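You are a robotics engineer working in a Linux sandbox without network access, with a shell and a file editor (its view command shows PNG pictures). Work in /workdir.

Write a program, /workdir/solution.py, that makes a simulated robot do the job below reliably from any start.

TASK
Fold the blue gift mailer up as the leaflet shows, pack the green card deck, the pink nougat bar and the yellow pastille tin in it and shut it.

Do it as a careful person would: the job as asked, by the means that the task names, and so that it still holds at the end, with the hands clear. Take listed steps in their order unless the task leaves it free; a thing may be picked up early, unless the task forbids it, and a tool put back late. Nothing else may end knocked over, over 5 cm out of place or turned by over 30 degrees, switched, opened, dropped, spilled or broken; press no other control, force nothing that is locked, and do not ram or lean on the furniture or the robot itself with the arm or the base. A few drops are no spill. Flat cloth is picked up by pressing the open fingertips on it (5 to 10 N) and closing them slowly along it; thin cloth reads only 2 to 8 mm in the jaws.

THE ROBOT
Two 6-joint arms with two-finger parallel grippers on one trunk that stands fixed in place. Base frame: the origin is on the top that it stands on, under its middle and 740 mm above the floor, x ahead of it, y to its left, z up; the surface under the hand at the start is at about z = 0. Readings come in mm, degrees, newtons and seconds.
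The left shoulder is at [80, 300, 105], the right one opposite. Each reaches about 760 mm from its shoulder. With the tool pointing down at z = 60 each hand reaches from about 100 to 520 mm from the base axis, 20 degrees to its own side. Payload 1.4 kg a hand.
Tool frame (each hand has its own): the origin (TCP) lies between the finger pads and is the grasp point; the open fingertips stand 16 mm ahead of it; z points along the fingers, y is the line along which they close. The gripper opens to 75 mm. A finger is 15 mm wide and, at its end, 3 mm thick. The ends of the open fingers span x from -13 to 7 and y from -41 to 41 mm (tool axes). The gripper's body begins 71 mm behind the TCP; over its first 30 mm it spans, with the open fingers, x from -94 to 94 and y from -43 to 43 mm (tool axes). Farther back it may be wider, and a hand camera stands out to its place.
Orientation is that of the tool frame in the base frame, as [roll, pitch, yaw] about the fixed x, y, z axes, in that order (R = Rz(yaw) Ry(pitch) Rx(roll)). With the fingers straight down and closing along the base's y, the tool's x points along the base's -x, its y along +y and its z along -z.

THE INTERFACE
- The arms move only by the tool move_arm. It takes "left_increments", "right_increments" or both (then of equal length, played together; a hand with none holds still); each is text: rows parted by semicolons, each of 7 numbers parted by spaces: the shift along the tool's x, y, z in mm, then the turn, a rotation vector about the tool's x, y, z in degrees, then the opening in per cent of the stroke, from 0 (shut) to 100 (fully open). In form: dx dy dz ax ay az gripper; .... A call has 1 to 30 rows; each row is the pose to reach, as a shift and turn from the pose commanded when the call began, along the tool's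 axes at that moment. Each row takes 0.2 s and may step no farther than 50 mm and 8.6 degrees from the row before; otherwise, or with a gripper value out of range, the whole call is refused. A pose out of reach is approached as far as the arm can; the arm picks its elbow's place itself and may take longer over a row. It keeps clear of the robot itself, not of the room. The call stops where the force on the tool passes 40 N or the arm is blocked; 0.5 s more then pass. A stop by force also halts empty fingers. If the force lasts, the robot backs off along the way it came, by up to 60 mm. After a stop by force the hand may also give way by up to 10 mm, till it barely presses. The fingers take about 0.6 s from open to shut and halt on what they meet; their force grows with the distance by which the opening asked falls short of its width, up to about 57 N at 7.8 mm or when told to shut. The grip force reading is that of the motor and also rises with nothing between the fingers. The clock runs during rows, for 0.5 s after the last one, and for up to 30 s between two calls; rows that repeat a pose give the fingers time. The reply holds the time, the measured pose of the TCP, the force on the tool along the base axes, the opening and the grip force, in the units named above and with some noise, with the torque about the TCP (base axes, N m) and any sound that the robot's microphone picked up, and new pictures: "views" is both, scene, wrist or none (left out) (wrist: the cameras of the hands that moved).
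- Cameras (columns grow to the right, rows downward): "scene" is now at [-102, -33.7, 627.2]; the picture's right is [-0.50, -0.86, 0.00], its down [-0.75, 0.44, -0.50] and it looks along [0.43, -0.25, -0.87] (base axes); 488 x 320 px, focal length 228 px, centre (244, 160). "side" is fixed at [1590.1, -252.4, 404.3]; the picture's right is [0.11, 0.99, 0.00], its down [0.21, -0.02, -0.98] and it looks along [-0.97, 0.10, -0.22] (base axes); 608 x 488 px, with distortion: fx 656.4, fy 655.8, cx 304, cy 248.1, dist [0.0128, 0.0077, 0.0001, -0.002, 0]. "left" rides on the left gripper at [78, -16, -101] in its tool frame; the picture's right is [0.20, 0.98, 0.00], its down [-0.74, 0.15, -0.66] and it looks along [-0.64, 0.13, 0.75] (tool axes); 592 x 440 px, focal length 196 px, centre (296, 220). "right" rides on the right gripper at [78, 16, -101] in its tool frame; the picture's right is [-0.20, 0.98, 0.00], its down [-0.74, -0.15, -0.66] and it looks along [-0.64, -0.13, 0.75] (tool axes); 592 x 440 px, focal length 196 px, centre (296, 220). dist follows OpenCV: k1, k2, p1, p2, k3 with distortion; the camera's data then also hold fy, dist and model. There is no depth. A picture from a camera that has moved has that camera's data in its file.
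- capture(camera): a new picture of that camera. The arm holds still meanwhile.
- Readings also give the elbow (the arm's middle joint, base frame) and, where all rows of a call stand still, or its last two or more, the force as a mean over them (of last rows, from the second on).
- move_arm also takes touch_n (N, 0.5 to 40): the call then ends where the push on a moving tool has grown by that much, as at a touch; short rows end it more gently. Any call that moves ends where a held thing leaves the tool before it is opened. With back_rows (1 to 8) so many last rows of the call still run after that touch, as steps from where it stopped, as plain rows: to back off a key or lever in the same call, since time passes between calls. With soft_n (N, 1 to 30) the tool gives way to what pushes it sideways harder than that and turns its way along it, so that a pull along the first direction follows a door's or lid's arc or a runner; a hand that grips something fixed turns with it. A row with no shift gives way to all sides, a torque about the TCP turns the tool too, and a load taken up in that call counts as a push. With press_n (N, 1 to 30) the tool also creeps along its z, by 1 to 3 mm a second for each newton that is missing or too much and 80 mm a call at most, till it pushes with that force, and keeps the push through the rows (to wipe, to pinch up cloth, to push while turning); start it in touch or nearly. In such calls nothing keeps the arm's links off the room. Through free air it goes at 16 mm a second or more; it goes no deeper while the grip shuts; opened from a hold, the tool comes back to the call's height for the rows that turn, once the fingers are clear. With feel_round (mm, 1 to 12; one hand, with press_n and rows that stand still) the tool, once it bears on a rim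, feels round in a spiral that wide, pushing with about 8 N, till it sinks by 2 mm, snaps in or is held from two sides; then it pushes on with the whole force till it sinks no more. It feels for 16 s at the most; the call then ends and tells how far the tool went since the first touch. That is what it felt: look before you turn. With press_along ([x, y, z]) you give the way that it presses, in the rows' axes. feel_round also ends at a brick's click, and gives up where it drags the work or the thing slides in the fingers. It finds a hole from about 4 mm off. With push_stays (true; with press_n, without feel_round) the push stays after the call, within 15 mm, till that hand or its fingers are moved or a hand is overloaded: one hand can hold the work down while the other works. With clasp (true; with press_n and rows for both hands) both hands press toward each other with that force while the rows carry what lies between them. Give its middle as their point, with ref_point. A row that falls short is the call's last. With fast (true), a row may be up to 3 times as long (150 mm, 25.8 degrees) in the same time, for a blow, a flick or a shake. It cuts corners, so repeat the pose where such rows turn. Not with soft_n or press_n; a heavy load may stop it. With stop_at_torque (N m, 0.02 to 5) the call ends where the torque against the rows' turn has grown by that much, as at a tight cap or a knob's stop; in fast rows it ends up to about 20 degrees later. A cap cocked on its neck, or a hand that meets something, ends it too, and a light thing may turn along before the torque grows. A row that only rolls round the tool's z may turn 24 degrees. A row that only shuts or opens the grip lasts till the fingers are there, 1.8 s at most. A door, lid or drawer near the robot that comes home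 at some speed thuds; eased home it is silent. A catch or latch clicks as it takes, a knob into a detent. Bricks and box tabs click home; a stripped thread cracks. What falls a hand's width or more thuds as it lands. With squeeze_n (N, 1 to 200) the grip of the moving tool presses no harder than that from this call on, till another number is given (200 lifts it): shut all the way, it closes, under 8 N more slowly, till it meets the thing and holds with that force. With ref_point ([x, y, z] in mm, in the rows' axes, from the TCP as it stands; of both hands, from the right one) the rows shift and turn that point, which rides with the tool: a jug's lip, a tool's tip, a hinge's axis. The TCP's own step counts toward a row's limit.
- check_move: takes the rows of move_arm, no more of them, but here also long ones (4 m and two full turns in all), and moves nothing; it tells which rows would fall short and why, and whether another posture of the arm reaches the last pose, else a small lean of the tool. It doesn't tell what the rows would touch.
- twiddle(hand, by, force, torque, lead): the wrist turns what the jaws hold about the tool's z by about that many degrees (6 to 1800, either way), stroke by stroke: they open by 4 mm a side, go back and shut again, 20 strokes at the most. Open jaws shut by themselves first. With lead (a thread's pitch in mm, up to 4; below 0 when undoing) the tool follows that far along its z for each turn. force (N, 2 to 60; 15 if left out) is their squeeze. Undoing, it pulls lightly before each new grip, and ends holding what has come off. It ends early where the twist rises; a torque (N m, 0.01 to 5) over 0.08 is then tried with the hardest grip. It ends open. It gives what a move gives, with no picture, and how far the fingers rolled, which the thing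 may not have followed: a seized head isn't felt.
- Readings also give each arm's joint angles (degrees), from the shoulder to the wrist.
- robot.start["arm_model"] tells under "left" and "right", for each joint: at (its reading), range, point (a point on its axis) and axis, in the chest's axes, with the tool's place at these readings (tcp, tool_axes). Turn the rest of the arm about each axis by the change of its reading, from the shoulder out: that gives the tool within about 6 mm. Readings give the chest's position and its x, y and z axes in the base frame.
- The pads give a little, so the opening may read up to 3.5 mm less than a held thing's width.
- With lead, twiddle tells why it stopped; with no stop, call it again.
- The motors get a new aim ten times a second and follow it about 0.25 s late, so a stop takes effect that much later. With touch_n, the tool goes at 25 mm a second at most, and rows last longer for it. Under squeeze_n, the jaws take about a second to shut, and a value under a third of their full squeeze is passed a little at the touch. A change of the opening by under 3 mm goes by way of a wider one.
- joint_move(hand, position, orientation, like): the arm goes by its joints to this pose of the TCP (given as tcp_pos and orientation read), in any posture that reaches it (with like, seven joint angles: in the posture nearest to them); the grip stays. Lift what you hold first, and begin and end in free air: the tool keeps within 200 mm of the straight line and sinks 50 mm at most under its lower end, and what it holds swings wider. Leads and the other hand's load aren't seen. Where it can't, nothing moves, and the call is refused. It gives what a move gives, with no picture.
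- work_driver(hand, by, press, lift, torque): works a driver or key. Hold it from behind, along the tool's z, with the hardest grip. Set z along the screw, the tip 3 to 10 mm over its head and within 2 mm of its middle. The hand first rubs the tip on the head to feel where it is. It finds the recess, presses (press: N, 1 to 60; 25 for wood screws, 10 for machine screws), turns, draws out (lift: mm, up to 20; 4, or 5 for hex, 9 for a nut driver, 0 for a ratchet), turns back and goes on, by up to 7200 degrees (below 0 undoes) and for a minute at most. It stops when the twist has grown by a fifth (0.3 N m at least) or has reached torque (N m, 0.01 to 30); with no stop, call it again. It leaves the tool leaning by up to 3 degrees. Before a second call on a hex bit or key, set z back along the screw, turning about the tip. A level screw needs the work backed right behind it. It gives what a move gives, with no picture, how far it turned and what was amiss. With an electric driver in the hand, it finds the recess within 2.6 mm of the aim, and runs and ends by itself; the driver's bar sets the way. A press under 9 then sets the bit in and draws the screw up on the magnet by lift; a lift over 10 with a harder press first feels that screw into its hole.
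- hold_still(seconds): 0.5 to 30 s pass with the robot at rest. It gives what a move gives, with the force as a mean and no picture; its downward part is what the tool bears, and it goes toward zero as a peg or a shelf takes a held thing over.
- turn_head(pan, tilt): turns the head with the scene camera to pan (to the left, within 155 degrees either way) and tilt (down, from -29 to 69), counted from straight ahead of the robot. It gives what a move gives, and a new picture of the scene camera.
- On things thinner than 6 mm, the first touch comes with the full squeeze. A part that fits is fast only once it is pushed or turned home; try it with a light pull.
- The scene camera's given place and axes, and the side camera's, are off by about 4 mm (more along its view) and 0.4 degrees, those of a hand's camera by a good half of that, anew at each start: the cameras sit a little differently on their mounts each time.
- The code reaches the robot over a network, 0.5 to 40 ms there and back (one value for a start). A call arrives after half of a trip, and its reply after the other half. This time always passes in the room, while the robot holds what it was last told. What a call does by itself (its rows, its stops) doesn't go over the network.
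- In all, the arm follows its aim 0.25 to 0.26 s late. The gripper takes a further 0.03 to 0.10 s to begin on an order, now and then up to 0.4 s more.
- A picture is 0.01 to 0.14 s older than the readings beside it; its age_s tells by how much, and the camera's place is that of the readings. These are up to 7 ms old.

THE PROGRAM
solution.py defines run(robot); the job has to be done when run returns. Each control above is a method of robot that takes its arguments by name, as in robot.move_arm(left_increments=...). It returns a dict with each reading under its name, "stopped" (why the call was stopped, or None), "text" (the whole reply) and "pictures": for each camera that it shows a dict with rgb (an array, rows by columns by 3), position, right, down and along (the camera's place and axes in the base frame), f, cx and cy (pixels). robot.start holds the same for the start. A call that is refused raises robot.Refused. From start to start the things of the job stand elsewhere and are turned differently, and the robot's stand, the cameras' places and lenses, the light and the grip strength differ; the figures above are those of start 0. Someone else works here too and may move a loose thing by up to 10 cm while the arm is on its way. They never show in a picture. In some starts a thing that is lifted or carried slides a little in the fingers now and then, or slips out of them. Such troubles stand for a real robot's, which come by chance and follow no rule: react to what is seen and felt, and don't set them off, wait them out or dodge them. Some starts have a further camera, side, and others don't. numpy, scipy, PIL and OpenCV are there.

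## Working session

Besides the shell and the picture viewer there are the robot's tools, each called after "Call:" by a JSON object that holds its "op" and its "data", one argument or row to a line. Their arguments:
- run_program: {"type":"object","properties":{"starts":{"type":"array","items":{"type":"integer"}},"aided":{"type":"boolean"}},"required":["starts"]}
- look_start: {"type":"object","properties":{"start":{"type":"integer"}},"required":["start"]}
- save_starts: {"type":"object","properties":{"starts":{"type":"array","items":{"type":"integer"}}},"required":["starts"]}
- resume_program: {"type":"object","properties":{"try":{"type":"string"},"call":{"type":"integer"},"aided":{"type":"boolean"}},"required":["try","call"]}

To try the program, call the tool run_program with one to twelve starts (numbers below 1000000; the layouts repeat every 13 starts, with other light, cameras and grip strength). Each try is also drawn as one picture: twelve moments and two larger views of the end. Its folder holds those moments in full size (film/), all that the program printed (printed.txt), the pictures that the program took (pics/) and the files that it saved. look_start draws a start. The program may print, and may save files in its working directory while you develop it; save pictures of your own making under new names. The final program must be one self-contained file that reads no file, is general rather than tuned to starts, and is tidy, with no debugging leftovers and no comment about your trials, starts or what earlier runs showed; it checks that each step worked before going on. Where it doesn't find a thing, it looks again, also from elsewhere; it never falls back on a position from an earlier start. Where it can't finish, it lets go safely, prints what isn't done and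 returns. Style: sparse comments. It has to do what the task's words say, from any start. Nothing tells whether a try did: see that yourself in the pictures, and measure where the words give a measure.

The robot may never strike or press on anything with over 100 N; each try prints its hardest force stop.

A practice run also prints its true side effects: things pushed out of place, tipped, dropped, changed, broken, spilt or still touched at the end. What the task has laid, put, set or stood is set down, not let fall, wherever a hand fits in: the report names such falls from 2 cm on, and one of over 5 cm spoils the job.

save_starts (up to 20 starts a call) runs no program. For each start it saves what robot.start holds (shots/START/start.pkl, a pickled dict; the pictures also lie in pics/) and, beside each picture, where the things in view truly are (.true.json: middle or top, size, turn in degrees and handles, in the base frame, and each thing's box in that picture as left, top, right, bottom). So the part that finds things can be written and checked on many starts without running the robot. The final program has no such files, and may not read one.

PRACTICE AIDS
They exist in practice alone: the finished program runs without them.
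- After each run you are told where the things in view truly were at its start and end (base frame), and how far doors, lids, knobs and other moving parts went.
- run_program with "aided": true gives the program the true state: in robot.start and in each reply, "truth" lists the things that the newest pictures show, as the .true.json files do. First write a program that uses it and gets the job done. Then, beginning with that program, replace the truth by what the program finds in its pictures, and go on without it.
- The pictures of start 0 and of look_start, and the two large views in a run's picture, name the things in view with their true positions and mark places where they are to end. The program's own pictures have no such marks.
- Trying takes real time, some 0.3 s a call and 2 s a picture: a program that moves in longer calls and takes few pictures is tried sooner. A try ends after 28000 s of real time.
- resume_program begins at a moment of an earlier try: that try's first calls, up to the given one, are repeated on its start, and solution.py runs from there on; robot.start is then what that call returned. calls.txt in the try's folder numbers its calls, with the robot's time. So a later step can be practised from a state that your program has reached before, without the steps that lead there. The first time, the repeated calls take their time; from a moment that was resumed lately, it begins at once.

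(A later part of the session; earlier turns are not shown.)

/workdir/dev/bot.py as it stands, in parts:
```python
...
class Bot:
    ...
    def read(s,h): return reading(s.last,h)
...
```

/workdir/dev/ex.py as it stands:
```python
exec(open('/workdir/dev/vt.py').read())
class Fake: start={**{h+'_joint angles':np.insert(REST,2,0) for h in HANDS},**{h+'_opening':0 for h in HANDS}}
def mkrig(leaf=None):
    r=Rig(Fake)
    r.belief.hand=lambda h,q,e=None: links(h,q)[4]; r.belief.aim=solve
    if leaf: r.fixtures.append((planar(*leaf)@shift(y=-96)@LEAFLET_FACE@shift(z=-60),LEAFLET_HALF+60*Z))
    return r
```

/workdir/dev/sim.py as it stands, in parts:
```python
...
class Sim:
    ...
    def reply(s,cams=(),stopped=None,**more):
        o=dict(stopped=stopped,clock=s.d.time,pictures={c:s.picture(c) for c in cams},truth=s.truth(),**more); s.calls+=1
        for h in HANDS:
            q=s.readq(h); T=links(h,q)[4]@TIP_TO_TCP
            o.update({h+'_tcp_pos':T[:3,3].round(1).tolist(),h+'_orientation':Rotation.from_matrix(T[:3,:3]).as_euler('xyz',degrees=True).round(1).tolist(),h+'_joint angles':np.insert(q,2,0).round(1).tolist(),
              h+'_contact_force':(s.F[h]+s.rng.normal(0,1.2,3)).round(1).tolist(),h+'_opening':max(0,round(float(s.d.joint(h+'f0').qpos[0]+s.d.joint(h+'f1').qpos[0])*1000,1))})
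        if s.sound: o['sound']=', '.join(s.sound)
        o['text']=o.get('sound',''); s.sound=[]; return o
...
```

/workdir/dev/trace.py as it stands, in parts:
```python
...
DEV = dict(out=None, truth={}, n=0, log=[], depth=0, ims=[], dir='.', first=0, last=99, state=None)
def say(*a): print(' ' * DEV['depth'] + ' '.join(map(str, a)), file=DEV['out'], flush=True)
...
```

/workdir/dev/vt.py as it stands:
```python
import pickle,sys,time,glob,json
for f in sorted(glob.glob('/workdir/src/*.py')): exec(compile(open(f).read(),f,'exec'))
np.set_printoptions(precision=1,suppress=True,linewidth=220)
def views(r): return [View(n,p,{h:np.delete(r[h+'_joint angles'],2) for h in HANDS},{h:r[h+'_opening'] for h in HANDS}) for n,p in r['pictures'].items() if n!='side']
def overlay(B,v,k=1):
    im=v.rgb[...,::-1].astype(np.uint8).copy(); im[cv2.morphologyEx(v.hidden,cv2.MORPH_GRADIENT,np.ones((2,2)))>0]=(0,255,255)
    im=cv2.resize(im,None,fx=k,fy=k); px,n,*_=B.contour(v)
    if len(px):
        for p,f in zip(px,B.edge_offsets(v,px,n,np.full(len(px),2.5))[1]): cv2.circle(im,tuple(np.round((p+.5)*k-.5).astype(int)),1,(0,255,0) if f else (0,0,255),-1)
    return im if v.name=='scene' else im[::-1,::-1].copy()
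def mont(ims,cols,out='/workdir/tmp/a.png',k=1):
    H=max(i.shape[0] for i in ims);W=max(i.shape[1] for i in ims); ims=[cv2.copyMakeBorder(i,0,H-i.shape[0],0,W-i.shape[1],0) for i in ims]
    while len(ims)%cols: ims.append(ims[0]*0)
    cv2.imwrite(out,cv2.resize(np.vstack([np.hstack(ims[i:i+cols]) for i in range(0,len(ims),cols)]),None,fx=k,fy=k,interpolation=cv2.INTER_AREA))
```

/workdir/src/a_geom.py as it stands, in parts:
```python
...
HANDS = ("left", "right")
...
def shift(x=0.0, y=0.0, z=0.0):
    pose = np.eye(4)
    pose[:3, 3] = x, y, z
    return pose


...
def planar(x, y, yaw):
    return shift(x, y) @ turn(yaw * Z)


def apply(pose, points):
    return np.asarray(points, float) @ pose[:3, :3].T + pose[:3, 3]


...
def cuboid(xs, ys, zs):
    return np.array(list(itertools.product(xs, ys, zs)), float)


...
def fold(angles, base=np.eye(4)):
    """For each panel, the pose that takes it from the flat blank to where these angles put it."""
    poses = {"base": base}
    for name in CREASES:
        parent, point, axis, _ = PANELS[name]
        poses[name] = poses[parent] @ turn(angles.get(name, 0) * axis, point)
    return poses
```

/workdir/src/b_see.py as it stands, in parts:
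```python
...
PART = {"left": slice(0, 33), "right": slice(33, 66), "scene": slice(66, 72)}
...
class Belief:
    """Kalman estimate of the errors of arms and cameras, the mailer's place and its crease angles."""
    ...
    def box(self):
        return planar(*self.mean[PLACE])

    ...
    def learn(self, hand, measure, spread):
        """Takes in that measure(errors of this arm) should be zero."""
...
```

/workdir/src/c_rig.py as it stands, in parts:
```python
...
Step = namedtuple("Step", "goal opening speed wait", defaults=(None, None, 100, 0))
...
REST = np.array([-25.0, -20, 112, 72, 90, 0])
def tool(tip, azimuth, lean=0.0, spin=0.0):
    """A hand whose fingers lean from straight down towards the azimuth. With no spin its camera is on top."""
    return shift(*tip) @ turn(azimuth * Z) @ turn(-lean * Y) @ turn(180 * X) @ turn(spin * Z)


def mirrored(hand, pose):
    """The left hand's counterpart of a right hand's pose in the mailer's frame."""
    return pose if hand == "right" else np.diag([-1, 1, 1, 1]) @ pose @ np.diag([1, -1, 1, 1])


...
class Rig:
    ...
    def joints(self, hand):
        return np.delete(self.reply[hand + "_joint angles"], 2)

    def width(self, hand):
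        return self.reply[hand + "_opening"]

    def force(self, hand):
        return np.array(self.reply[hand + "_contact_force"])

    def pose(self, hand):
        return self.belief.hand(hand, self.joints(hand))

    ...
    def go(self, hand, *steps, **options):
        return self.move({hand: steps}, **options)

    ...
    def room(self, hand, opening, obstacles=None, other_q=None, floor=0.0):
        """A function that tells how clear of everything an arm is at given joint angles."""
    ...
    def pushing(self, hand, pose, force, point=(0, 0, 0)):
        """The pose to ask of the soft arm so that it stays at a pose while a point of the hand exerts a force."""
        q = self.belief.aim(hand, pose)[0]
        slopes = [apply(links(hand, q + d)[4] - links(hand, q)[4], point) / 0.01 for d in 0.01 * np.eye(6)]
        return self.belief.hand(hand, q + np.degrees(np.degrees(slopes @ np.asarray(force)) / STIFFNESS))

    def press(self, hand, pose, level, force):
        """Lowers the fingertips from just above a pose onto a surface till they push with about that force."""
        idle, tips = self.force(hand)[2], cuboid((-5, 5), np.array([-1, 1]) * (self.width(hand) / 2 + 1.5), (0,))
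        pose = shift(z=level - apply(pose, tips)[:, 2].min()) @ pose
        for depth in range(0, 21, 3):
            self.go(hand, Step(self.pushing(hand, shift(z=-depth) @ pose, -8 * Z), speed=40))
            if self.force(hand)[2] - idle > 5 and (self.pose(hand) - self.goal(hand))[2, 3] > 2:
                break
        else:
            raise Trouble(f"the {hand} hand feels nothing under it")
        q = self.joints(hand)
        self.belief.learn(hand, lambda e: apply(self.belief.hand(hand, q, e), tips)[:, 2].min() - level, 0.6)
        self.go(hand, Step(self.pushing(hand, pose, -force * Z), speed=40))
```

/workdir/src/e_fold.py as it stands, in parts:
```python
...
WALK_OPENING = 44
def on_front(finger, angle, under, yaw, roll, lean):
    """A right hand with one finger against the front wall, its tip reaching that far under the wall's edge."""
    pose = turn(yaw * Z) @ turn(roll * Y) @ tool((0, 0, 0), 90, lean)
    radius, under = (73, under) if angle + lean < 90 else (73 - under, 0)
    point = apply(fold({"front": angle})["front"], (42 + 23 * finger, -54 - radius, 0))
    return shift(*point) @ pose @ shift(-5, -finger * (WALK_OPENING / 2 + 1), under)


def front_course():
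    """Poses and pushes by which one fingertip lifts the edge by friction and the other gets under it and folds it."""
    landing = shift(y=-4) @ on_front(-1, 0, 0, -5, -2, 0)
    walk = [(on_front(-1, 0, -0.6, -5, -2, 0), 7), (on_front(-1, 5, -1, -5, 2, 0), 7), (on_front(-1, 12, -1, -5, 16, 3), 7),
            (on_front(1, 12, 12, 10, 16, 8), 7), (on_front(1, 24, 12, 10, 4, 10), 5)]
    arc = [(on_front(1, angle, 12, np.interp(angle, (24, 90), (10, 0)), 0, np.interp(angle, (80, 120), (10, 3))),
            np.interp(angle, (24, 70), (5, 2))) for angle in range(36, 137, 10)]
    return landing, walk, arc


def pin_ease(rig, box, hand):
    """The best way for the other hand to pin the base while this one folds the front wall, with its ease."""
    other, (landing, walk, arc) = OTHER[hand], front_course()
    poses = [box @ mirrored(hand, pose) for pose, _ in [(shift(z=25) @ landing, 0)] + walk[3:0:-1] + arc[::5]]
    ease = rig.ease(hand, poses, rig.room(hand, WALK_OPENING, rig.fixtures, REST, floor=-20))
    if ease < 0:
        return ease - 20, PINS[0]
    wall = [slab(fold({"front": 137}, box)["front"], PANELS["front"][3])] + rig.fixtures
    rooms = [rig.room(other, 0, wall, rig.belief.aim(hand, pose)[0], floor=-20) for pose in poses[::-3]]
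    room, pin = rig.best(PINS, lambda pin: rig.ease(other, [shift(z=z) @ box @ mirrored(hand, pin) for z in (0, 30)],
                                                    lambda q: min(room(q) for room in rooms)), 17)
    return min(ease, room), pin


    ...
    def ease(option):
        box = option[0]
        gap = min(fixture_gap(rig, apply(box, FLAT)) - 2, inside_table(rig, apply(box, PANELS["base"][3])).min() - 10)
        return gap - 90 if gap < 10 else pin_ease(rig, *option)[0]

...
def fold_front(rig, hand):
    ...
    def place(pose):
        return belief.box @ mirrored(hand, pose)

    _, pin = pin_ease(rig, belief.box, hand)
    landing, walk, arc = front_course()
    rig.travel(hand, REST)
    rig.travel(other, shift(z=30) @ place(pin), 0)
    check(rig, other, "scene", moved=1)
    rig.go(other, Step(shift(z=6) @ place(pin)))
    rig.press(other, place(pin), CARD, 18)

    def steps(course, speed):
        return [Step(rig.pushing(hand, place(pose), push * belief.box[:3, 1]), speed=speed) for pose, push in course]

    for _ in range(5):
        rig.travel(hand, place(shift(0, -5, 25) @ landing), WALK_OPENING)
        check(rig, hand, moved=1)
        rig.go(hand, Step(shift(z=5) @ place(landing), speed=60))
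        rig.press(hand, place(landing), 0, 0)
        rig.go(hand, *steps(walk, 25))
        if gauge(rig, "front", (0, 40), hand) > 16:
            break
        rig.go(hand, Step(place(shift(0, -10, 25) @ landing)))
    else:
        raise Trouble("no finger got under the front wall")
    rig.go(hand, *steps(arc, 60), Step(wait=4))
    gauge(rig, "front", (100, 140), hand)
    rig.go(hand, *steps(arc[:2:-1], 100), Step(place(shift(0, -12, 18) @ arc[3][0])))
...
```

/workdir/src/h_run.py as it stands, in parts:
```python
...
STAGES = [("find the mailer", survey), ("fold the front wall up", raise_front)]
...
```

```bash
cd /workdir && python - <<'E'
import pickle
for d in('019','020'):
  for r in pickle.load(open(f'runs/{d}_start3/log.pkl','rb')):
    print(r['n'],r['clock'],[t['now'] for t in r.get('truth') or [] if 'front wall' in t['name']],end=' | ')
  print()
E
cat dev/e8.py | tail -32; cut -c1-170 runs/009_start3/out.txt | tail -32
```

```text
59 122.0 [0.1] | 60 122.9 [0.1] | 61 123.7 [0.1] | 62 123.7 [0.1] | 63 125.2 [0.0] | 64 125.2 [0.0] | 65 126.0 [0.0] | 66 126.0 [0.0] | 67 126.7 [0.0] | 68 126.7 [0.0] | 69 127.5 [1.0] | 70 127.5 [1.0] | 71 128.2 [2.5] | 72 128.2 [2.5] | 73 129.0 [4.2] | 74 129.0 [4.2] | 75 129.7 [0.8] | 76 129.7 [0.8] | 77 130.5 [0.3] | 78 130.5 [0.3] | 79 131.2 [-0.0] | 80 131.2 [-0.0] | 
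59 122.0 [0.1] | 60 122.9 [0.1] | 61 123.7 [0.1] | 62 126.0 [-0.0] | 63 127.0 [1.6] | 64 127.0 [1.6] | 65 129.7 [1.2] | 66 130.7 [1.4] | 67 130.7 [1.4] | 68 133.2 [0.5] | 69 134.2 [1.2] | 70 134.2 [1.2] | 71 137.2 [1.0] | 72 138.1 [1.9] | 73 138.1 [1.9] | 74 141.3 [1.0] | 75 142.2 [1.7] | 76 142.2 [1.7] | 77 145.2 [0.6] | 78 146.1 [1.1] | 79 146.1 [1.1] | 80 148.7 [1.1] | 81 149.8 [1.3] | 82 149.8 [1.3] | 
        L(([-236,-43,z0+6],O(5,-2,0),g,A),step=2,views='wrist')
        L(([-236,-43,z0+16],O(5,-14,3),g,A),step=2.5,views='wrist')
        if not up(): return
        L(([-233,6,z0+4],O(-10,-14,8),g,B),turn=3,views='wrist')
        L(([-233,6,z0+10],O(-12,-14,28),g,B),([-225,6,z0+12],O(-15,0,28),g,B),([-220,20,z0+14],O(0,0,28),g,B),views='wrist')
        return up()
    def one():
        say('one'); O=lambda yaw,roll,lean: rz(yaw)@ry(-lean)@rx(roll)@tool(0,0,-90)
        A=(-4,0,16); B=(6,0,16)
        z0=land(5,O(-8,0,5),0,A)
        L(([-235,5,z0+18],O(-8,0,5),0,A),step=3,views='wrist')
        if not up(): return
        L(([-235,5,z0+18],O(-8,35,5),0,A),views='wrist')
        L(([-235,5,z0+18],O(15,35,10),0,A),([-235,5,z0+18],O(15,35,40),0,A),views='wrist')
        L(([-220,0,z0+14],O(0,0,50),0,B),views='wrist')
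        return up()
    try:
        b.jump('right',[230,-300,130],DOWN); b.jump('left',[300,300,130],DOWN)
        Rr=tool(160,30,-20)
        b.swing('right',*W('right',[80,0,30],Rr)); b.go(right=[W('right',[80,0,0],Rr)],step=10)
        a=one(); L(([-265,0,30],tool(0,30,-90)))
        if not (two() or a and one()): return
        R=tool(0,50,-90)
        L(([-215,0,20],R),([-148,0,15],tool(0,62,-90)),step=12,views='scene')
        arc=lambda a,l:([-93-55*cs(a)[0],0,55*cs(a)[1]],tool(0,l,-90))
        L(arc(30,60),arc(45,60),step=8,views='scene'); L(arc(10,65),step=12,views='scene')
        L(arc(30,60),arc(60,55),arc(90,40),step=8,views='scene'); L(arc(60,55),arc(10,65),step=12,views='scene')
        b.took(robot.hold_still(seconds=4)); b.angles('scene')
        L(arc(30,60),arc(60,55),arc(90,40),arc(120,20),step=8,views='scene'); L(arc(90,40),arc(60,55),arc(20,65),step=12,views='scene')
        L(arc(60,55),arc(90,40),arc(120,20),arc(145,10),step=8,views='scene'); b.snap('side'); L(arc(120,20),arc(90,40),arc(60,55),arc(30,65),step=12,views='scene')
        b.took(robot.hold_still(seconds=8)); b.angles('scene')
    finally: b.save()
22  l tip [-252.7  -18.7    3.3] err [-9.6 -0.2 -2.2] F [-2.2 -1.3 -1.2] o 48.4
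   T [185.0, 53.0, 2.0] -112.0 0 {'liw': 0.9, 'lwt': 1.0, 'low': 1.1}
23  l tip [-251.9  -18.9    7.9] err [-8.8  0.4 -2.2] F [-2.6 -3.1  0.4] o 48.4
   T [185.0, 53.0, 2.0] -112.0 0 {'liw': 2.0, 'lwt': 2.3, 'low': 3.6}
24  l tip [-253.   -16.6    8.7] err [-10.9   0.6  -1.1] F [-5.8 -2.2  6.4] o 48.0
   T [185.0, 53.0, 2.0] -112.0 0 {'liw': 2.2, 'lwt': 2.4, 'low': 2.8}
25  l tip [-245.2  -16.9    4.1] err [-20.8 -11.9  -8. ] F [-18.7  -6.9  16.6] o 47.7
   T [186.0, 52.0, 2.0] -112.0 0 {'liw': 4.7, 'lwt': 4.1}
STOP stopped in row 3 (left hand): the force on the tool passed its limit at 40 N (the readings are from after the stop); the commanded pose is now the measured one
26  l tip [-246.5   -7.8    3.2] err [0. 0. 0.] F [-1.4 -1.2  3.3] o 0.0
   T [188.0, 47.0, 2.0] -115.0 0 {'liw': 4.4, 'lwt': 4.6, 'low': 1.1}
STOP stopped in row 6 (left hand): the force on the tool passed its limit at 40 N (the readings are from after the stop); the commanded pose is now the measured one
27  l tip [-238.8   -4.9    3. ] err [0. 0. 0.] F [-6.   0.5  7.8] o 0.0
   T [186.0, 42.0, 2.0] -114.0 0 {'liw': 5.1, 'lwt': 5.3, 'low': 1.0}
STOP stopped in row 4 (left hand): the force on the tool passed its limit at 42 N (the readings are from after the stop); the commanded pose is now the measured one
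28  l tip [-232.7   -3.3    2.7] err [0. 0. 0.] F [-8.1  0.6  7.6] o 0.0
   T [185.0, 38.0, 2.0] -114.0 0 {'liw': 4.5, 'lwt': 4.6, 'low': 1.4}
STOP stopped in row 4 (left hand): the force on the tool passed its limit at 40 N (the readings are from after the stop); the commanded pose is now the measured one
29  l tip [-229.7   -2.6    2.1] err [0. 0. 0.] F [-5.9  1.   8. ] o 0.0
   T [184.0, 36.0, 2.0] -114.0 0 {'liw': 4.7, 'lwt': 4.8, 'low': 0.9}
30  l tip [-144.    -2.1    8.7] err [ 3.2 -2.1 -0.9] F [-0.2 -0.3  0.2] o 0.0
   T [178.0, -4.0, 2.0] -112.0 0 {'liw': 6.6, 'lwt': 8.5, 'lbe': 0.5, 'low': 11.6}
   T [178.0, -3.0, 2.0] -112.0 0 {'liw': 6.4, 'lwt': 8.4, 'lbe': 0.5, 'low': 11.9}
33  l tip [-54.6   0.   56.5] err [10.9  0.   8.9] F [-1.4 -0.6  6.5] o 0.0
   T [178.0, -3.0, 2.0] -112.0 0 {'liw': -23.4, 'lwt': -21.9, 'lbe': 0.5, 'low': 105.2}
34  l tip [-141.9   -0.8   18.7] err [ 2.8 -0.8 -0.1] F [0.9 0.2 1.3] o 0.0
   T [178.0, -2.0, 2.0] -112.0 0 {'liw': -9.9, 'lwt': -5.9, 'lbe': 0.5, 'low': 48.6}
35  l tip [-44.8  -0.3  33.2] err [ 3.1 -0.3  1.7] F [-2.  -2.8  0.7] o 0.0
   T [169.0, -21.0, 2.0] -109.0 0 {'liw': -64.6, 'lwt': -21.3, 'lbe': 0.5, 'low': 125.5}
37  l tip [-139.2   -1.4   28.3] err [ 1.4 -1.4  0.8] F [-0.2  0.3  1. ] o 0.0
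   T [169.0, -21.0, 2.0] -109.0 0 {'liw': -26.3, 'lwt': -6.7, 'lbe': 0.5, 'low': 58.8}
   T [169.0, -21.0, 2.0] -109.0 0 {'liw': -26.3, 'lwt': -6.7, 'lbe': 0.5, 'low': 58.8}
```

```bash
cd /workdir && cat > dev/p1.py <<'E'


def exp(rig):
    hand='right'; belief=rig.belief; place=lambda p: belief.box@p
    def rep(tag):
        P=inv(belief.box)@rig.pose(hand); o=WALK_OPENING/2+1
        say(tag,*(apply(P,[(5,-o,0),(5,o,0)])+[0,127,0])[:,1:],'F',(rig.force(hand)@belief.box[:3,:3])[1:],'ang',DEV['truth']['front']['now'],'t%.1f'%rig.reply['clock'])
    landing=shift(y=-3)@on_front(-1,0,0,-3,-1.5,0)
    rig.go(hand, Step(shift(z=5) @ place(landing), speed=60)); rig.press(hand, place(landing), 0, 0)
    for name,push,seq in(
        ('fast',7,[((-1,6,0,-3,6.5,0),250),((1,6,6,5,6.5,1),250)]),
        ('small',7,[((-1,4,0,-3,3.5,0),30),((-1,4,0,0,3.5,0),60),((1,4,4,4,3.5,0),60),((1,4,4,4,3.5,0),60),((1,7,4,4,-3,0),60),((-1,7,7,-4,-3,5),60)]),
        ('lean',7,[((-1,4,0,-3,3.5,3),60),((1,4,3.5,4,3.5,8),250),((1,4,3.5,4,3.5,8),60),((1,8,4,4,-3,16),250),((-1,8,7,-4,-3,20),250),((-1,8,7,-4,-3,20),250)]),
        ):
        say(name)
        S=lambda p,sp=120,w=0: Step(rig.pushing(hand,place(p),push*belief.box[:3,1]),speed=sp,wait=w)
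        rig.go(hand,Step(place(shift(0,-4,6)@landing),wait=.4),Step(place(landing),speed=30)); rep(' off'); rig.go(hand,S(on_front(-1,0,0,-3,-1.5,0),30)); rep(' on')
        for a,sp in seq: rig.go(hand,S(on_front(*a),sp)); rep(a)
STAGES[:]=[('exp',exp)]
E
./mk 0 0 018_start3 at=58 x=dev/p1.py
```

```text
resume at call 58
```

Call:
{"op": "resume_program", "data": {
  "try": "018_start3",
  "call": 58,
  "aided": true
}}

```text
start 3: the program ran to its end; ended at 145 s after 23 calls; force stops 0; side effects: gift box is still touched; gift box front is still touched; picture: runs/021_start3/film.png
truly, at the start (base frame, mm): blue gift mailer middle [184.0, 52.0, 2.0], turned -112.0 degrees; green card deck middle [422.0, 190.0, 8.0], turned 55.0 degrees; blue gift mailer inside top [188.0, 50.0, 3.0], turned -112.0 degrees; pink nougat bar middle [229.0, -412.0, 8.0], turned 85.0 degrees; yellow pastille tin middle [254.0, -214.0, 8.0], turned 125.0 degrees; mailer leaflet middle [428.0, -342.0, 133.0], turned -94.0 degrees; blue gift mailer left inner wall middle [262.0, 246.0, 2.0], turned to 0.0 degrees (shut 90.0, open 0.0); blue gift mailer left wall top middle [248.0, 209.0, 2.0], turned to 0.0 degrees (shut 90.0, open 0.0); blue gift mailer right lid wing middle [309.0, -116.0, 2.0], turned to 0.0 degrees (shut 90.0, open 0.0); blue gift mailer left back ear middle [309.0, 124.0, 2.0], turned to 0.0 degrees (shut 90.0, open 0.0); blue gift mailer left outer wall middle [233.0, 172.0, 2.0], turned to -0.0 degrees (shut 90.0, open 0.0); blue gift mailer left lid wing middle [391.0, 86.0, 2.0], turned to 0.0 degrees (shut 90.0, open 0.0); blue gift mailer right back ear middle [224.0, -87.0, 2.0], turned to 0.0 degrees (shut 90.0, open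 0.0); blue gift mailer right inner wall middle [106.0, -142.0, 2.0], turned to 0.0 degrees (shut 90.0, open 0.0); blue gift mailer right wall top middle [121.0, -106.0, 2.0], turned to 0.0 degrees (shut 90.0, open 0.0); blue gift mailer left front ear middle [144.0, 191.0, 2.0], turned to -0.0 degrees (shut 90.0, open 0.0)
truly, at the end (base frame, mm): blue gift mailer middle [258.0, 109.0, 2.0], turned -102.0 degrees; green card deck middle [464.0, 367.0, 8.0], turned 0.0 degrees; blue gift mailer inside top [262.0, 108.0, 3.0], turned -102.0 degrees; pink nougat bar middle [229.0, -412.0, 8.0], turned 85.0 degrees; yellow pastille tin middle [254.0, -251.0, 8.0], turned 0.0 degrees; blue gift mailer front wall middle [170.0, 127.0, 2.0], turned to -0.0 degrees (shut 90.0, open 0.0); blue gift mailer back wall middle [347.0, 90.0, 2.0], turned to 0.0 degrees (shut 90.0, open 0.0); blue gift mailer right front ear middle [148.0, 15.0, 2.0], turned to 0.1 degrees (shut 90.0, open 0.0); blue gift mailer left back ear middle [368.0, 202.0, 2.0], turned to 0.2 degrees (shut 90.0, open 0.0); blue gift mailer left outer wall middle [284.0, 236.0, 2.0], turned to 0.0 degrees (shut 90.0, open 0.0); blue gift mailer lid middle [434.0, 73.0, 2.0], turned to -0.0 degrees (shut 90.0, open 0.0); blue gift mailer right back ear middle [323.0, -21.0, 2.0], turned to 0.3 degrees (shut 90.0, open 0.0); blue gift mailer left wall top middle [292.0, 275.0, 2.0], turned to 0.4 degrees (shut 90.0, open 0.0); blue gift mailer left front ear middle [194.0, 238.0, 2.0], turned to 0.0 degrees (shut 90.0, open 0.0); blue gift mailer left lid wing middle [455.0, 180.0, 2.0], turned to 0.1 degrees (shut 90.0, open 0.0); blue gift mailer right outer wall middle [232.0, -19.0, 2.0], turned to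 0.1 degrees (shut 90.0, open 0.0)
truly, parts that move: blue gift mailer left inner wall turns from 90 (shut) to 0 (open) degrees: 0 at the start, 0 to 0 on the way, 0 at the end; blue gift mailer left wall top turns from 90 (shut) to 0 (open) degrees: 0 at the start, 0 to 0.4 on the way, 0.4 at the end; blue gift mailer right lid wing turns from 90 (shut) to 0 (open) degrees: 0 at the start, 0 to 0 on the way, 0 at the end; blue gift mailer left back ear turns from 90 (shut) to 0 (open) degrees: 0 at the start, 0 to 0.2 on the way, 0.2 at the end; blue gift mailer left outer wall turns from 90 (shut) to 0 (open) degrees: -0 at the start, -0 to -0 on the way, 0 at the end; blue gift mailer left lid wing turns from 90 (shut) to 0 (open) degrees: 0 at the start, 0 to 0.1 on the way, 0.1 at the end; blue gift mailer right back ear turns from 90 (shut) to 0 (open) degrees: 0 at the start, 0 to 0.3 on the way, 0.3 at the end; blue gift mailer right inner wall turns from 90 (shut) to 0 (open) degrees: 0 at the start, 0 to 0 on the way, 0 at the end
```

```bash
cd /workdir && cut -c1-150 runs/021_start3/out.txt
```

```text
== 0 exp
fast
 off [-3.6  1.8] [-6.3  3. ] F [-1.6  6.1] ang 0.1 t125.2
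 on [-0.   2.2] [-2.   3.3] F [-7.9  5.2] ang -0.0 t126.5
(-1, 6, 0, -3, 6.5, 0) [-0.6  8. ] [-2.7  2.7] F [-5.2  1.9] ang 3.5 t127.3
(1, 6, 6, 5, 6.5, 1) [-2.5  8. ] [0.2 2.4] F [-5.2  2.5] ang 1.3 t128.0
small
 off [-3.6  2.2] [-6.1  3.3] F [-1.5  2.3] ang 1.2 t129.9
 on [1.4 1.6] [-0.8  2.6] F [-5.6  2. ] ang 1.0 t131.3
(-1, 4, 0, -3, 3.5, 0) [0.6 5.3] [-1.6  2.1] F [-3.9  2.4] ang 3.1 t132.2
(-1, 4, 0, 0, 3.5, 0) [0.6 5.4] [0.4 2.1] F [-6.1  0.8] ang 1.2 t132.9
(1, 4, 4, 4, 3.5, 0) [-1.9  5.6] [0.4 2.3] F [-6.8  3.9] ang 1.2 t133.7
(1, 4, 4, 4, 3.5, 0) [-1.9  5.6] [0.4 2.3] F [-6.3  3.5] ang 1.2 t134.4
(1, 7, 4, 4, -3, 0) [0.1 3.2] [2.4 5.7] F [-4.5 -0.8] ang 3.9 t135.3
(-1, 7, 7, -4, -3, 5) [1.9 3.3] [-0.8  5.6] F [-5.   0.8] ang 4.2 t136.5
lean
 off [-4.1  1.8] [-6.7  2.8] F [-3.2  7. ] ang 1.0 t138.4
 on [1.9 1.8] [-0.4  2.6] F [-6.9  5.2] ang 0.9 t139.8
(-1, 4, 0, -3, 3.5, 3) [1.8 6.3] [-0.6  3.1] F [-4.5  3.2] ang 3.5 t140.7
(1, 4, 3.5, 4, 3.5, 8) [0.5 7. ] [2.8 3.9] F [-4.8  0.8] ang 1.1 t141.4
(1, 4, 3.5, 4, 3.5, 8) [0.5 7. ] [2.8 3.9] F [-4.   3.2] ang 1.1 t142.2
(1, 8, 4, 4, -3, 16) [2.6 6.5] [5.6 8.3] F [-2.6  0.1] ang 1.0 t143.1
(-1, 8, 7, -4, -3, 20) [11.9  8.8] [ 8.8 10.5] F [-1.7  3. ] ang -0.0 t143.8
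(-1, 8, 7, -4, -3, 20) [11.9  8.8] [ 8.9 10.5] F [-0.5  1.4] ang -0.0 t144.5
== done 0 call 81 t144 cpu0
ALL DONE
end box [ 256.3  112.6 -102.4] err [-1.7  3.6 -0.4] z2 t0 {'deck': ([464.0, 367.0, 8.0], 0.0, 0), 'bar': ([229.0, -412.0, 8.0], 85.0, 0), 'tin': ([254
```

```bash
cd /workdir && cat > /tmp/f2.py <<'E'
exec(open('/workdir/dev/vt.py').read())
L=pickle.load(open('/workdir/runs/018_start3/log.pkl','rb')); B=Belief()
for r,nx in zip(L,L[1:]):
    if r['n'] in(40,41,42,43,44,45,55,56,60,61,68,69,76,77,84,85,92,93):
        for h in HANDS:
            q=np.delete(r[h+'_joint angles'],2); tips=cuboid((-5,5),np.array([-1,1])*(r[h+'_opening']/2+1.5),(0,)); z=[]
            for m in(r['mean'],nx['mean']): B.mean=m; z.append(apply(B.hand(h,q),tips)[:,2].min())
            zc=apply(B.hand(h,r['asked'][h]),tips)[:,2].min()
            if z[0]<10 and(h=='right' or r['n']<57): print(r['n'],h,np.array(z),'cmd %.1f'%zc,r[h+'_contact_force'][2],B.mean[PART[h]][21:33])
E
python /tmp/f2.py
```

```text
40 left [2.8 2.8] cmd 1.4 8.1 [ 0.1  0.   0.2 -0.2 -0.7  0.4 -0.   1.8 -0.1 -0.1 -0.   0. ]
41 left [2.5 2.9] cmd -1.2 18.5 [ 0.2  0.   0.1 -0.2 -0.6  0.4 -0.   1.8  0.1 -0.1 -0.   0. ]
42 left [3.3 3.3] cmd 1.6 6.3 [ 0.2  0.   0.1 -0.2 -0.6  0.4 -0.   1.8  0.1 -0.1 -0.   0. ]
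43 left [3.3 3.3] cmd 1.6 6.3 [ 0.2  0.   0.1 -0.2 -0.6  0.4 -0.   1.8  0.1 -0.1 -0.   0. ]
43 right [3.9 3.2] cmd -0.4 9.7 [-1.   0.9 -1.3 -0.  -0.   0.1 -1.1 -0.   0.1  0.  -0.   0. ]
44 left [3.3 3.3] cmd 1.6 5.3 [ 0.2  0.   0.1 -0.2 -0.6  0.4 -0.   1.8  0.1 -0.1 -0.   0. ]
44 right [3.2 3.2] cmd 0.6 8.4 [-1.   0.9 -1.3 -0.  -0.   0.1 -1.1 -0.   0.1  0.  -0.   0. ]
45 left [2.5 2.5] cmd 0.6 11.1 [ 0.2  0.   0.1 -0.2 -0.6  0.4 -0.   1.8  0.1 -0.1 -0.   0. ]
45 right [2.6 2.6] cmd -3.4 8.6 [-1.   0.9 -1.3 -0.  -0.   0.1 -1.1 -0.   0.1  0.  -0.   0. ]
55 left [2.7 2.9] cmd -3.3 7.1 [ 0.1  0.  -0.  -0.2 -0.6  0.4 -0.   1.8 -0.  -0.1 -0.   0. ]
56 left [1.8 1.8] cmd -11.1 14.5 [ 0.1  0.  -0.  -0.2 -0.6  0.4 -0.   1.8 -0.  -0.1 -0.   0. ]
60 right [1.2 0.4] cmd -5.8 11.3 [-0.9  0.7 -1.3  0.  -0.1  0.1 -1.1  0.1 -0.6 -0.  -0.   0. ]
61 right [2.2 2.2] cmd -0.0 5.3 [-0.9  0.7 -1.3  0.  -0.1  0.1 -1.1  0.1 -0.6 -0.  -0.   0. ]
68 right [0.9 0.5] cmd -5.2 9.3 [-0.9  0.7 -1.3  0.  -0.1  0.1 -1.1  0.1 -0.7 -0.  -0.   0. ]
69 right [2. 2.] cmd -0.0 0.1 [-0.9  0.7 -1.3  0.  -0.1  0.1 -1.1  0.1 -0.7 -0.  -0.   0. ]
76 right [0.8 0.6] cmd -5.1 9.4 [-1.   0.7 -1.1  0.  -0.1  0.1 -1.1  0.1 -0.8 -0.  -0.   0. ]
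77 right [2.3 2.3] cmd -0.0 1.3 [-1.   0.7 -1.1  0.  -0.1  0.1 -1.1  0.1 -0.8 -0.  -0.   0. ]
84 right [0.5 0.4] cmd -5.0 9.1 [-1.   0.7 -0.9  0.  -0.1  0.1 -1.1  0.1 -0.8 -0.  -0.   0. ]
85 right [1.2 1.2] cmd -0.0 3.6 [-1.   0.7 -0.9  0.  -0.1  0.1 -1.1  0.1 -0.8 -0.  -0.   0. ]
92 right [0.1 0.1] cmd -4.9 6.7 [-1.   0.7 -0.9  0.  -0.1  0.1 -1.1  0.1 -0.8 -0.  -0.   0. ]
93 right [1.5 1.5] cmd -0.0 1.4 [-1.   0.7 -0.9  0.  -0.1  0.1 -1.1  0.1 -0.8 -0.  -0.   0. ]
```

```bash
cd /workdir && python - <<'E'
p='src/e_fold.py'; s=open(p).read()
a=s.index("def front_course"); b=s.index("def pin_ease")
s=s[:a]+'''def front_course():
    """Poses and pushes by which the fingertips lift the edge by friction, in turns, and then fold the wall."""
    landing = shift(y=-4, z=0.5) @ on_front(-1, 0, 0, -4, -2, 0)
    walk = [(on_front(*pace), 8) for pace in (
        (-1, 0, 0.5, -4, -2, 0), (-1, 4, -0.7, -4, 4, 0), (1, 4, 2.5, 4, 4, 2), (1, 9, 2.5, 4, -4, 10),
        (-1, 9, 6.5, -4, -5, 10), (-1, 18, 6.5, -4, 8, 12), (1, 18, 13, 8, 8, 12), (1, 26, 12, 10, 4, 10))]
    arc = [(on_front(1, angle, 12, np.interp(angle, (26, 90), (10, 0)), 0, np.interp(angle, (80, 120), (10, 3))),
            np.interp(angle, (26, 70), (7, 2))) for angle in range(36, 137, 10)]
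    return landing, walk, arc


'''+s[b:]
s=s.replace("walk[3:0:-1]","walk[6:0:-2]").replace("CARD, 18)","CARD, 27)").replace("steps(walk, 25)","steps(walk, 60)")
open(p,'w').write(s)
p='src/c_rig.py'; s=open(p).read()
s=s.replace("""        q = self.joints(hand)
        self.belief.learn(hand, lambda e: apply(self.belief.hand(hand, q, e), tips)[:, 2].min() - level, 0.6)
""","""        q, sunk = self.joints(hand), level - (1.8 if self.width(hand) > 5 else 0.5)
        self.belief.learn(hand, lambda e: apply(self.belief.hand(hand, q, e), tips)[:, 2].min() - sunk, 0.4)
""")
open(p,'w').write(s)
E
cat > dev/p1.py <<'E'


def exp(rig):
    hand='right'; belief=rig.belief; place=lambda p: belief.box@p
    def rep(tag):
        P=inv(belief.box)@rig.pose(hand); o=WALK_OPENING/2+1
        say(tag,*(apply(P,[(5,-o,0),(5,o,0)])+[0,127,0])[:,1:],'F',(rig.force(hand)@belief.box[:3,:3])[1:],rig.force('left')[2],'ang',DEV['truth']['front']['now'],DEV['truth']['base']['centre'],'t%.1f'%rig.reply['clock'])
    rig.go('left',Step(rig.pushing('left',rig.pose('left'),-27*Z),speed=40)); say(inv(belief.box)@rig.pose('left'))
    landing,walk,arc=front_course()
    rig.go(hand, Step(shift(z=5) @ place(landing), speed=60)); rig.press(hand, place(landing), 0, 0)
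    for i,(p,push) in enumerate(walk+arc+arc[:2:-2]): rig.go(hand,Step(rig.pushing(hand,place(p),push*belief.box[:3,1]),speed=60)); rep(i)
STAGES[:]=[('exp',exp)]
E
./mk 0 0 018_start3 at=58 x=dev/p1.py
```

```text
resume at call 58
```

Call:
{"op": "resume_program", "data": {
  "try": "018_start3",
  "call": 58,
  "aided": true
}}

```text
start 3: the program ran to its end; ended at 145 s after 27 calls; force stops 0; side effects: gift box is still touched; gift box front is still touched; picture: runs/022_start3/film.png
truly, at the start (base frame, mm): blue gift mailer middle [184.0, 52.0, 2.0], turned -112.0 degrees; green card deck middle [422.0, 190.0, 8.0], turned 55.0 degrees; blue gift mailer inside top [188.0, 50.0, 3.0], turned -112.0 degrees; pink nougat bar middle [229.0, -412.0, 8.0], turned 85.0 degrees; yellow pastille tin middle [254.0, -214.0, 8.0], turned 125.0 degrees; mailer leaflet middle [428.0, -342.0, 133.0], turned -94.0 degrees; blue gift mailer left inner wall middle [262.0, 246.0, 2.0], turned to 0.0 degrees (shut 90.0, open 0.0); blue gift mailer left wall top middle [248.0, 209.0, 2.0], turned to 0.0 degrees (shut 90.0, open 0.0); blue gift mailer right lid wing middle [309.0, -116.0, 2.0], turned to 0.0 degrees (shut 90.0, open 0.0); blue gift mailer left back ear middle [309.0, 124.0, 2.0], turned to 0.0 degrees (shut 90.0, open 0.0); blue gift mailer left outer wall middle [233.0, 172.0, 2.0], turned to -0.0 degrees (shut 90.0, open 0.0); blue gift mailer left lid wing middle [391.0, 86.0, 2.0], turned to 0.0 degrees (shut 90.0, open 0.0); blue gift mailer right back ear middle [224.0, -87.0, 2.0], turned to 0.0 degrees (shut 90.0, open 0.0); blue gift mailer right inner wall middle [106.0, -142.0, 2.0], turned to 0.0 degrees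 (shut 90.0, open 0.0); blue gift mailer right wall top middle [121.0, -106.0, 2.0], turned to 0.0 degrees (shut 90.0, open 0.0); blue gift mailer left front ear middle [144.0, 191.0, 2.0], turned to -0.0 degrees (shut 90.0, open 0.0)
truly, at the end (base frame, mm): blue gift mailer middle [257.0, 109.0, 2.0], turned -102.0 degrees; green card deck middle [464.0, 367.0, 8.0], turned 0.0 degrees; blue gift mailer inside top [261.0, 108.0, 3.0], turned -102.0 degrees; pink nougat bar middle [229.0, -412.0, 8.0], turned 85.0 degrees; yellow pastille tin middle [254.0, -251.0, 8.0], turned 0.0 degrees; blue gift mailer front wall middle [197.0, 122.0, 37.0], turned to 78.2 degrees (shut 90.0, open 0.0); blue gift mailer back wall middle [346.0, 90.0, 2.0], turned to 0.0 degrees (shut 90.0, open 0.0); blue gift mailer right front ear middle [174.0, 10.0, 36.0], turned to 0.1 degrees (shut 90.0, open 0.0); blue gift mailer left back ear middle [368.0, 202.0, 2.0], turned to 0.1 degrees (shut 90.0, open 0.0); blue gift mailer left outer wall middle [284.0, 236.0, 2.0], turned to 0.1 degrees (shut 90.0, open 0.0); blue gift mailer left front ear middle [221.0, 233.0, 36.0], turned to 0.0 degrees (shut 90.0, open 0.0); blue gift mailer right outer wall middle [230.0, -18.0, 2.0], turned to 0.1 degrees (shut 90.0, open 0.0); blue gift mailer lid middle [433.0, 72.0, 2.0], turned to -0.0 degrees (shut 90.0, open 0.0); blue gift mailer right back ear middle [321.0, -21.0, 2.0], turned to 0.2 degrees (shut 90.0, open 0.0); blue gift mailer left wall top middle [292.0, 275.0, 2.0], turned to 0.4 degrees (shut 90.0, open 0.0); blue gift mailer left lid wing middle [455.0, 179.0, 2.0], turned to 0.1 degrees (shut 90.0, open 0.0)
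truly, parts that move: blue gift mailer left inner wall turns from 90 (shut) to 0 (open) degrees: 0 at the start, 0 to 0 on the way, 0 at the end; blue gift mailer left wall top turns from 90 (shut) to 0 (open) degrees: 0 at the start, 0 to 0.4 on the way, 0.4 at the end; blue gift mailer right lid wing turns from 90 (shut) to 0 (open) degrees: 0 at the start, 0 to 0 on the way, 0 at the end; blue gift mailer left back ear turns from 90 (shut) to 0 (open) degrees: 0 at the start, 0 to 0.1 on the way, 0.1 at the end; blue gift mailer left outer wall turns from 90 (shut) to 0 (open) degrees: -0 at the start, -0 to 0.3 on the way, 0.1 at the end; blue gift mailer left lid wing turns from 90 (shut) to 0 (open) degrees: 0 at the start, 0 to 0.1 on the way, 0.1 at the end; blue gift mailer right back ear turns from 90 (shut) to 0 (open) degrees: 0 at the start, 0 to 0.2 on the way, 0.2 at the end; blue gift mailer right inner wall turns from 90 (shut) to 0 (open) degrees: 0 at the start, 0 to 0 on the way, 0 at the end
```

```bash
cd /workdir && cut -c1-150 runs/022_start3/out.txt
```

```text
== 0 exp
[[ -0.   -0.9   0.5 -19.7]
 [ -1.   -0.   -0.   36.7]
 [  0.   -0.5  -0.9   1.6]
 [  0.    0.    0.    1. ]]
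0 [0.9 0.6] [-1.9  2.3] F [-8.6  5.1] 19.4 ang -0.0 [256.0, 110.0, 2.0] t125.7
1 [-0.2  4.3] [-3.   1.4] F [-6.2 -0.8] 20.8 ang 2.0 [256.0, 110.0, 2.0] t126.8
2 [-2.4  4.9] [-0.4  1.4] F [-4.7  1.2] 19.7 ang 2.4 [256.0, 110.0, 2.0] t127.7
3 [-1.8  5.2] [0.6 8. ] F [-3.9 -1.5] 20.5 ang 7.2 [256.0, 110.0, 2.0] t128.8
4 [1.8 4.2] [-1.3  8.3] F [-6.7 -1.3] 20.0 ang 7.3 [256.0, 110.0, 2.0] t129.8
5 [ 2.3 13.1] [-0.7  7. ] F [-5.3 -2. ] 20.7 ang 11.4 [256.0, 110.0, 3.0] t131.1
6 [ 0.  14.6] [5. 8.] F [-6.6 -1.8] 20.0 ang 11.7 [257.0, 109.0, 3.0] t132.2
7 [ 1.  22.2] [ 7.5 19. ] F [-7.1 -1. ] 20.9 ang 19.1 [257.0, 109.0, 3.0] t133.2
8 [ 7.3 29.8] [13.1 29.6] F [-6.  -1.4] 19.9 ang 28.9 [257.0, 109.0, 3.0] t134.1
9 [14.8 38.5] [19.6 38.4] F [-3.  -2.7] 20.7 ang 39.1 [257.0, 109.0, 3.0] t134.9
10 [24.9 46.2] [28.5 46.4] F [-3.7  0. ] 19.9 ang 49.8 [257.0, 109.0, 2.0] t135.7
11 [37. 53.] [39.4 53. ] F [-3.7 -0.7] 18.9 ang 60.9 [257.0, 109.0, 2.0] t136.4
12 [48.  57.4] [49.4 57.5] F [-2.8 -0.7] 19.4 ang 69.2 [257.0, 109.0, 2.0] t137.1
13 [64.1 61.1] [64.5 61.3] F [-3.9  1.6] 19.5 ang 81.8 [257.0, 109.0, 2.0] t137.8
14 [73.3 61.1] [73.6 61.2] F [-4.  -0.9] 19.0 ang 90.2 [257.0, 109.0, 2.0] t138.6
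15 [84.1 60. ] [84.4 60. ] F [-3.3  1.2] 19.6 ang 100.8 [257.0, 109.0, 2.0] t139.3
16 [94.6 56.7] [94.7 56.6] F [-3.2  2.1] 19.5 ang 111.8 [257.0, 109.0, 2.0] t140.0
17 [105.6  52.1] [105.9  52. ] F [-1.8  2.1] 18.9 ang 123.8 [257.0, 109.0, 2.0] t140.9
18 [113.1  46.2] [113.3  46.1] F [-3.8  2.6] 19.9 ang 132.4 [257.0, 109.0, 2.0] t141.6
19 [113.1  46.2] [113.3  46.1] F [-2.1  2.2] 19.1 ang 132.5 [257.0, 109.0, 2.0] t142.3
20 [99.2 57.2] [99.3 57.2] F [-0.2  0.9] 19.9 ang 116.5 [257.0, 109.0, 2.0] t143.3
21 [79. 63.] [78.9 62.9] F [-0.4 -1. ] 19.1 ang 96.8 [257.0, 109.0, 2.0] t144.2
22 [56.6 61.8] [58.2 61.8] F [ 0.2 -0.7] 18.5 ang 78.2 [257.0, 109.0, 2.0] t145.1
== done 0 call 85 t145 cpu0
ALL DONE
end box [ 256.3  113.1 -102.4] err [-0.7  4.1 -0.4] z2 t0 F -0/78 {'deck': ([464.0, 367.0, 8.0], 0.0, 0), 'bar': ([229.0, -412.0, 8.0], 85.0, 0), 'tin
```

```bash
cd /workdir && sed -i 's/(-1, 4, -0.7, -4, 4, 0), (1, 4, 2.5, 4, 4, 2)/(-1, 4, -1, -4, 3.5, 0), (1, 4, 1.8, 4, 3.5, 2)/' src/e_fold.py && cat >> dev/ex.py <<'E'
def chart(title,f,xs=range(180,301,40),ys=range(-140,201,20)):
    print(title); print('   ',*['%3d'%(y/10) for y in ys])
    for x in xs: print(x,*['%3s'%(lambda e:'.' if e<3 else int(min(e,99)))(f(x,y)) for y in ys])
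E
cat > /tmp/f1.py <<'E'
exec(open('/workdir/dev/ex.py').read())
r=mkrig()
print(tool((0,0,0),180,60,90)[:3,0],tool((0,0,0),180,60,-90)[:3,0])
def lid(a,y,b,g): return fold({'back':a})['lid']@tool((66,y,1.5),180+b,90-g,-90)
def E(h,box,P,o=30): return r.ease(h,[box@mirrored(h,p) for p in P],r.room(h,o,r.fixtures,REST,floor=-12))
for b in(0,-20): chart(f'under b{b}',lambda x,y:E('left',planar(x,y,-90),[shift(z=25)@lid(0,222,b,30)]))
for a,y0,b,g in((30,222,0,20),(60,222,0,10),(60,222,10,15),(90,210,20,0),(90,210,35,0),(135,210,20,0),(135,210,35,0)): chart(f'{a} b{b} g{g}',lambda x,y:E('left',planar(x,y,-90),[lid(a,y0,b,g)]))
E
python /tmp/f1.py
```

```text
[0. 1. 0.] [-0. -1. -0.]
under b0
    -14 -12 -10  -8  -6  -4  -2   0   2   4   6   8  10  12  14  16  18  20
180  22  22  22  22  22  22  22  22  22  22  22  22  22  22  22  22  22  16
220  22  22  22  22  22  22  22  22  22  22  22  22  22  22  22  22  16   5
260  22  22  22  22  22  22  22  22  22  22  22  22  22  22  22  11   .   .
300  15  20  22  22  22  22  22  22  22  22  19  14   9   3   .   .   .   .
under b-20
    -14 -12 -10  -8  -6  -4  -2   0   2   4   6   8  10  12  14  16  18  20
180  22  22  22  22  22  22  22  22  22  22  22  22  22  22  22  22  22  22
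220  22  22  22  22  22  22  22  22  22  22  22  22  22  22  22  22  22  22
260  22  22  22  22  22  22  22  22  22  22  22  22  22  22  22  22  22  22
300  22  22  22  22  22  22  22  22  22  22  22  22  22  22  22  22  22  22
30 b0 g20
    -14 -12 -10  -8  -6  -4  -2   0   2   4   6   8  10  12  14  16  18  20
180  78  78  76  71  65  60  55  50  45  40  36  33  31  30  30  32  17   .
220  78  76  71  67  62  57  52  48  43  39  36  33  31  30  30  31  18   .
260  76  72  67  63  59  55  51  46  43  39  36  33  31  30  30  31  16   .
300  72  68  64  61  57  53  49  45  42  39  36  33  32  30  30  30  10   .
60 b0 g10
    -14 -12 -10  -8  -6  -4  -2   0   2   4   6   8  10  12  14  16  18  20
180  77  72  67  63  60  55  47  38  30  21  13   7   6   .   .   .   .   .
220  78  75  69  63  56  49  42  35  28  21  14   8   5   .   .   .   .   .
260  74  69  63  58  52  45  39  33  26  20  14   9   6   6   .   .   .   .
300  69  64  59  53  48  42  37  31  25  19  14   9   6   6   .   .   .   .
60 b10 g15
    -14 -12 -10  -8  -6  -4  -2   0   2   4   6   8  10  12  14  16  18  20
180  95  90  84  78  72  65  59  52  45  39  33  29  27  28   4   .   .   .
220  87  82  77  72  66  60  54  49  43  38  33  30  28  28  13   .   .   .
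260  81  77  72  67  62  56  51  46  41  37  33  30  28  27  18   .   .   .
300  76  72  67  63  58  53  49  44  40  36  33  30  28  27  20   .   .   .
90 b20 g0
    -14 -12 -10  -8  -6  -4  -2   0   2   4   6   8  10  12  14  16  18  20
180  87  82  78  75  72  70  66  57  49  42  37  26   .   .   .   .   .   .
220  93  88  83  77  71  65  58  52  45  40  37  33   7   .   .   .   .   .
260  85  80  75  70  64  59  53  48  43  39  36  35  12   .   .   .   .   .
300  77  73  69  64  59  54  49  45  41  38  36  35  14   .   .   .   .   .
90 b35 g0
    -14 -12 -10  -8  -6  -4  -2   0   2   4   6   8  10  12  14  16  18  20
180  99  99  99  99  99  99  94  88  81  69  55  39  22   5   .   .   .   .
220  99  99  99  99  96  91  87  82  78  67  54  40  26  12   .   .   .   .
260  99  99  97  94  90  86  82  78  74  64  53  40  28  15   3   .   .   .
300  98  95  92  89  85  82  79  75  69  60  49  38  27  15   4   .   .   .
135 b20 g0
    -14 -12 -10  -8  -6  -4  -2   0   2   4   6   8  10  12  14  16  18  20
180   .   .   7  15  11   8   .   .   .   .   .   .   .   .   .   .   .   .
220  35  28  21  16  11   8   .   .   .   .   .   .   .   .   .   .   .   .
260  38  31  25  19  14  11   5   .   .   .   .   .   .   .   .   .   .   .
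300  44  37  31  26  21  17  14  12  12  11   5   .   .   .   .   .   .   .
135 b35 g0
    -14 -12 -10  -8  -6  -4  -2   0   2   4   6   8  10  12  14  16  18  20
180   5   .   .   .  13  34  31  12   .   .   .   .   .   .   .   .   .   .
220  53  49  47  41  35  31  27  17   .   .   .   .   .   .   .   .   .   .
260  61  54  47  41  36  31  27  19   3   .   .   .   .  10   .   .   .   .
300  64  57  51  44  39  34  31  28  14   3   .   .   .   4   .   .   .   .
```

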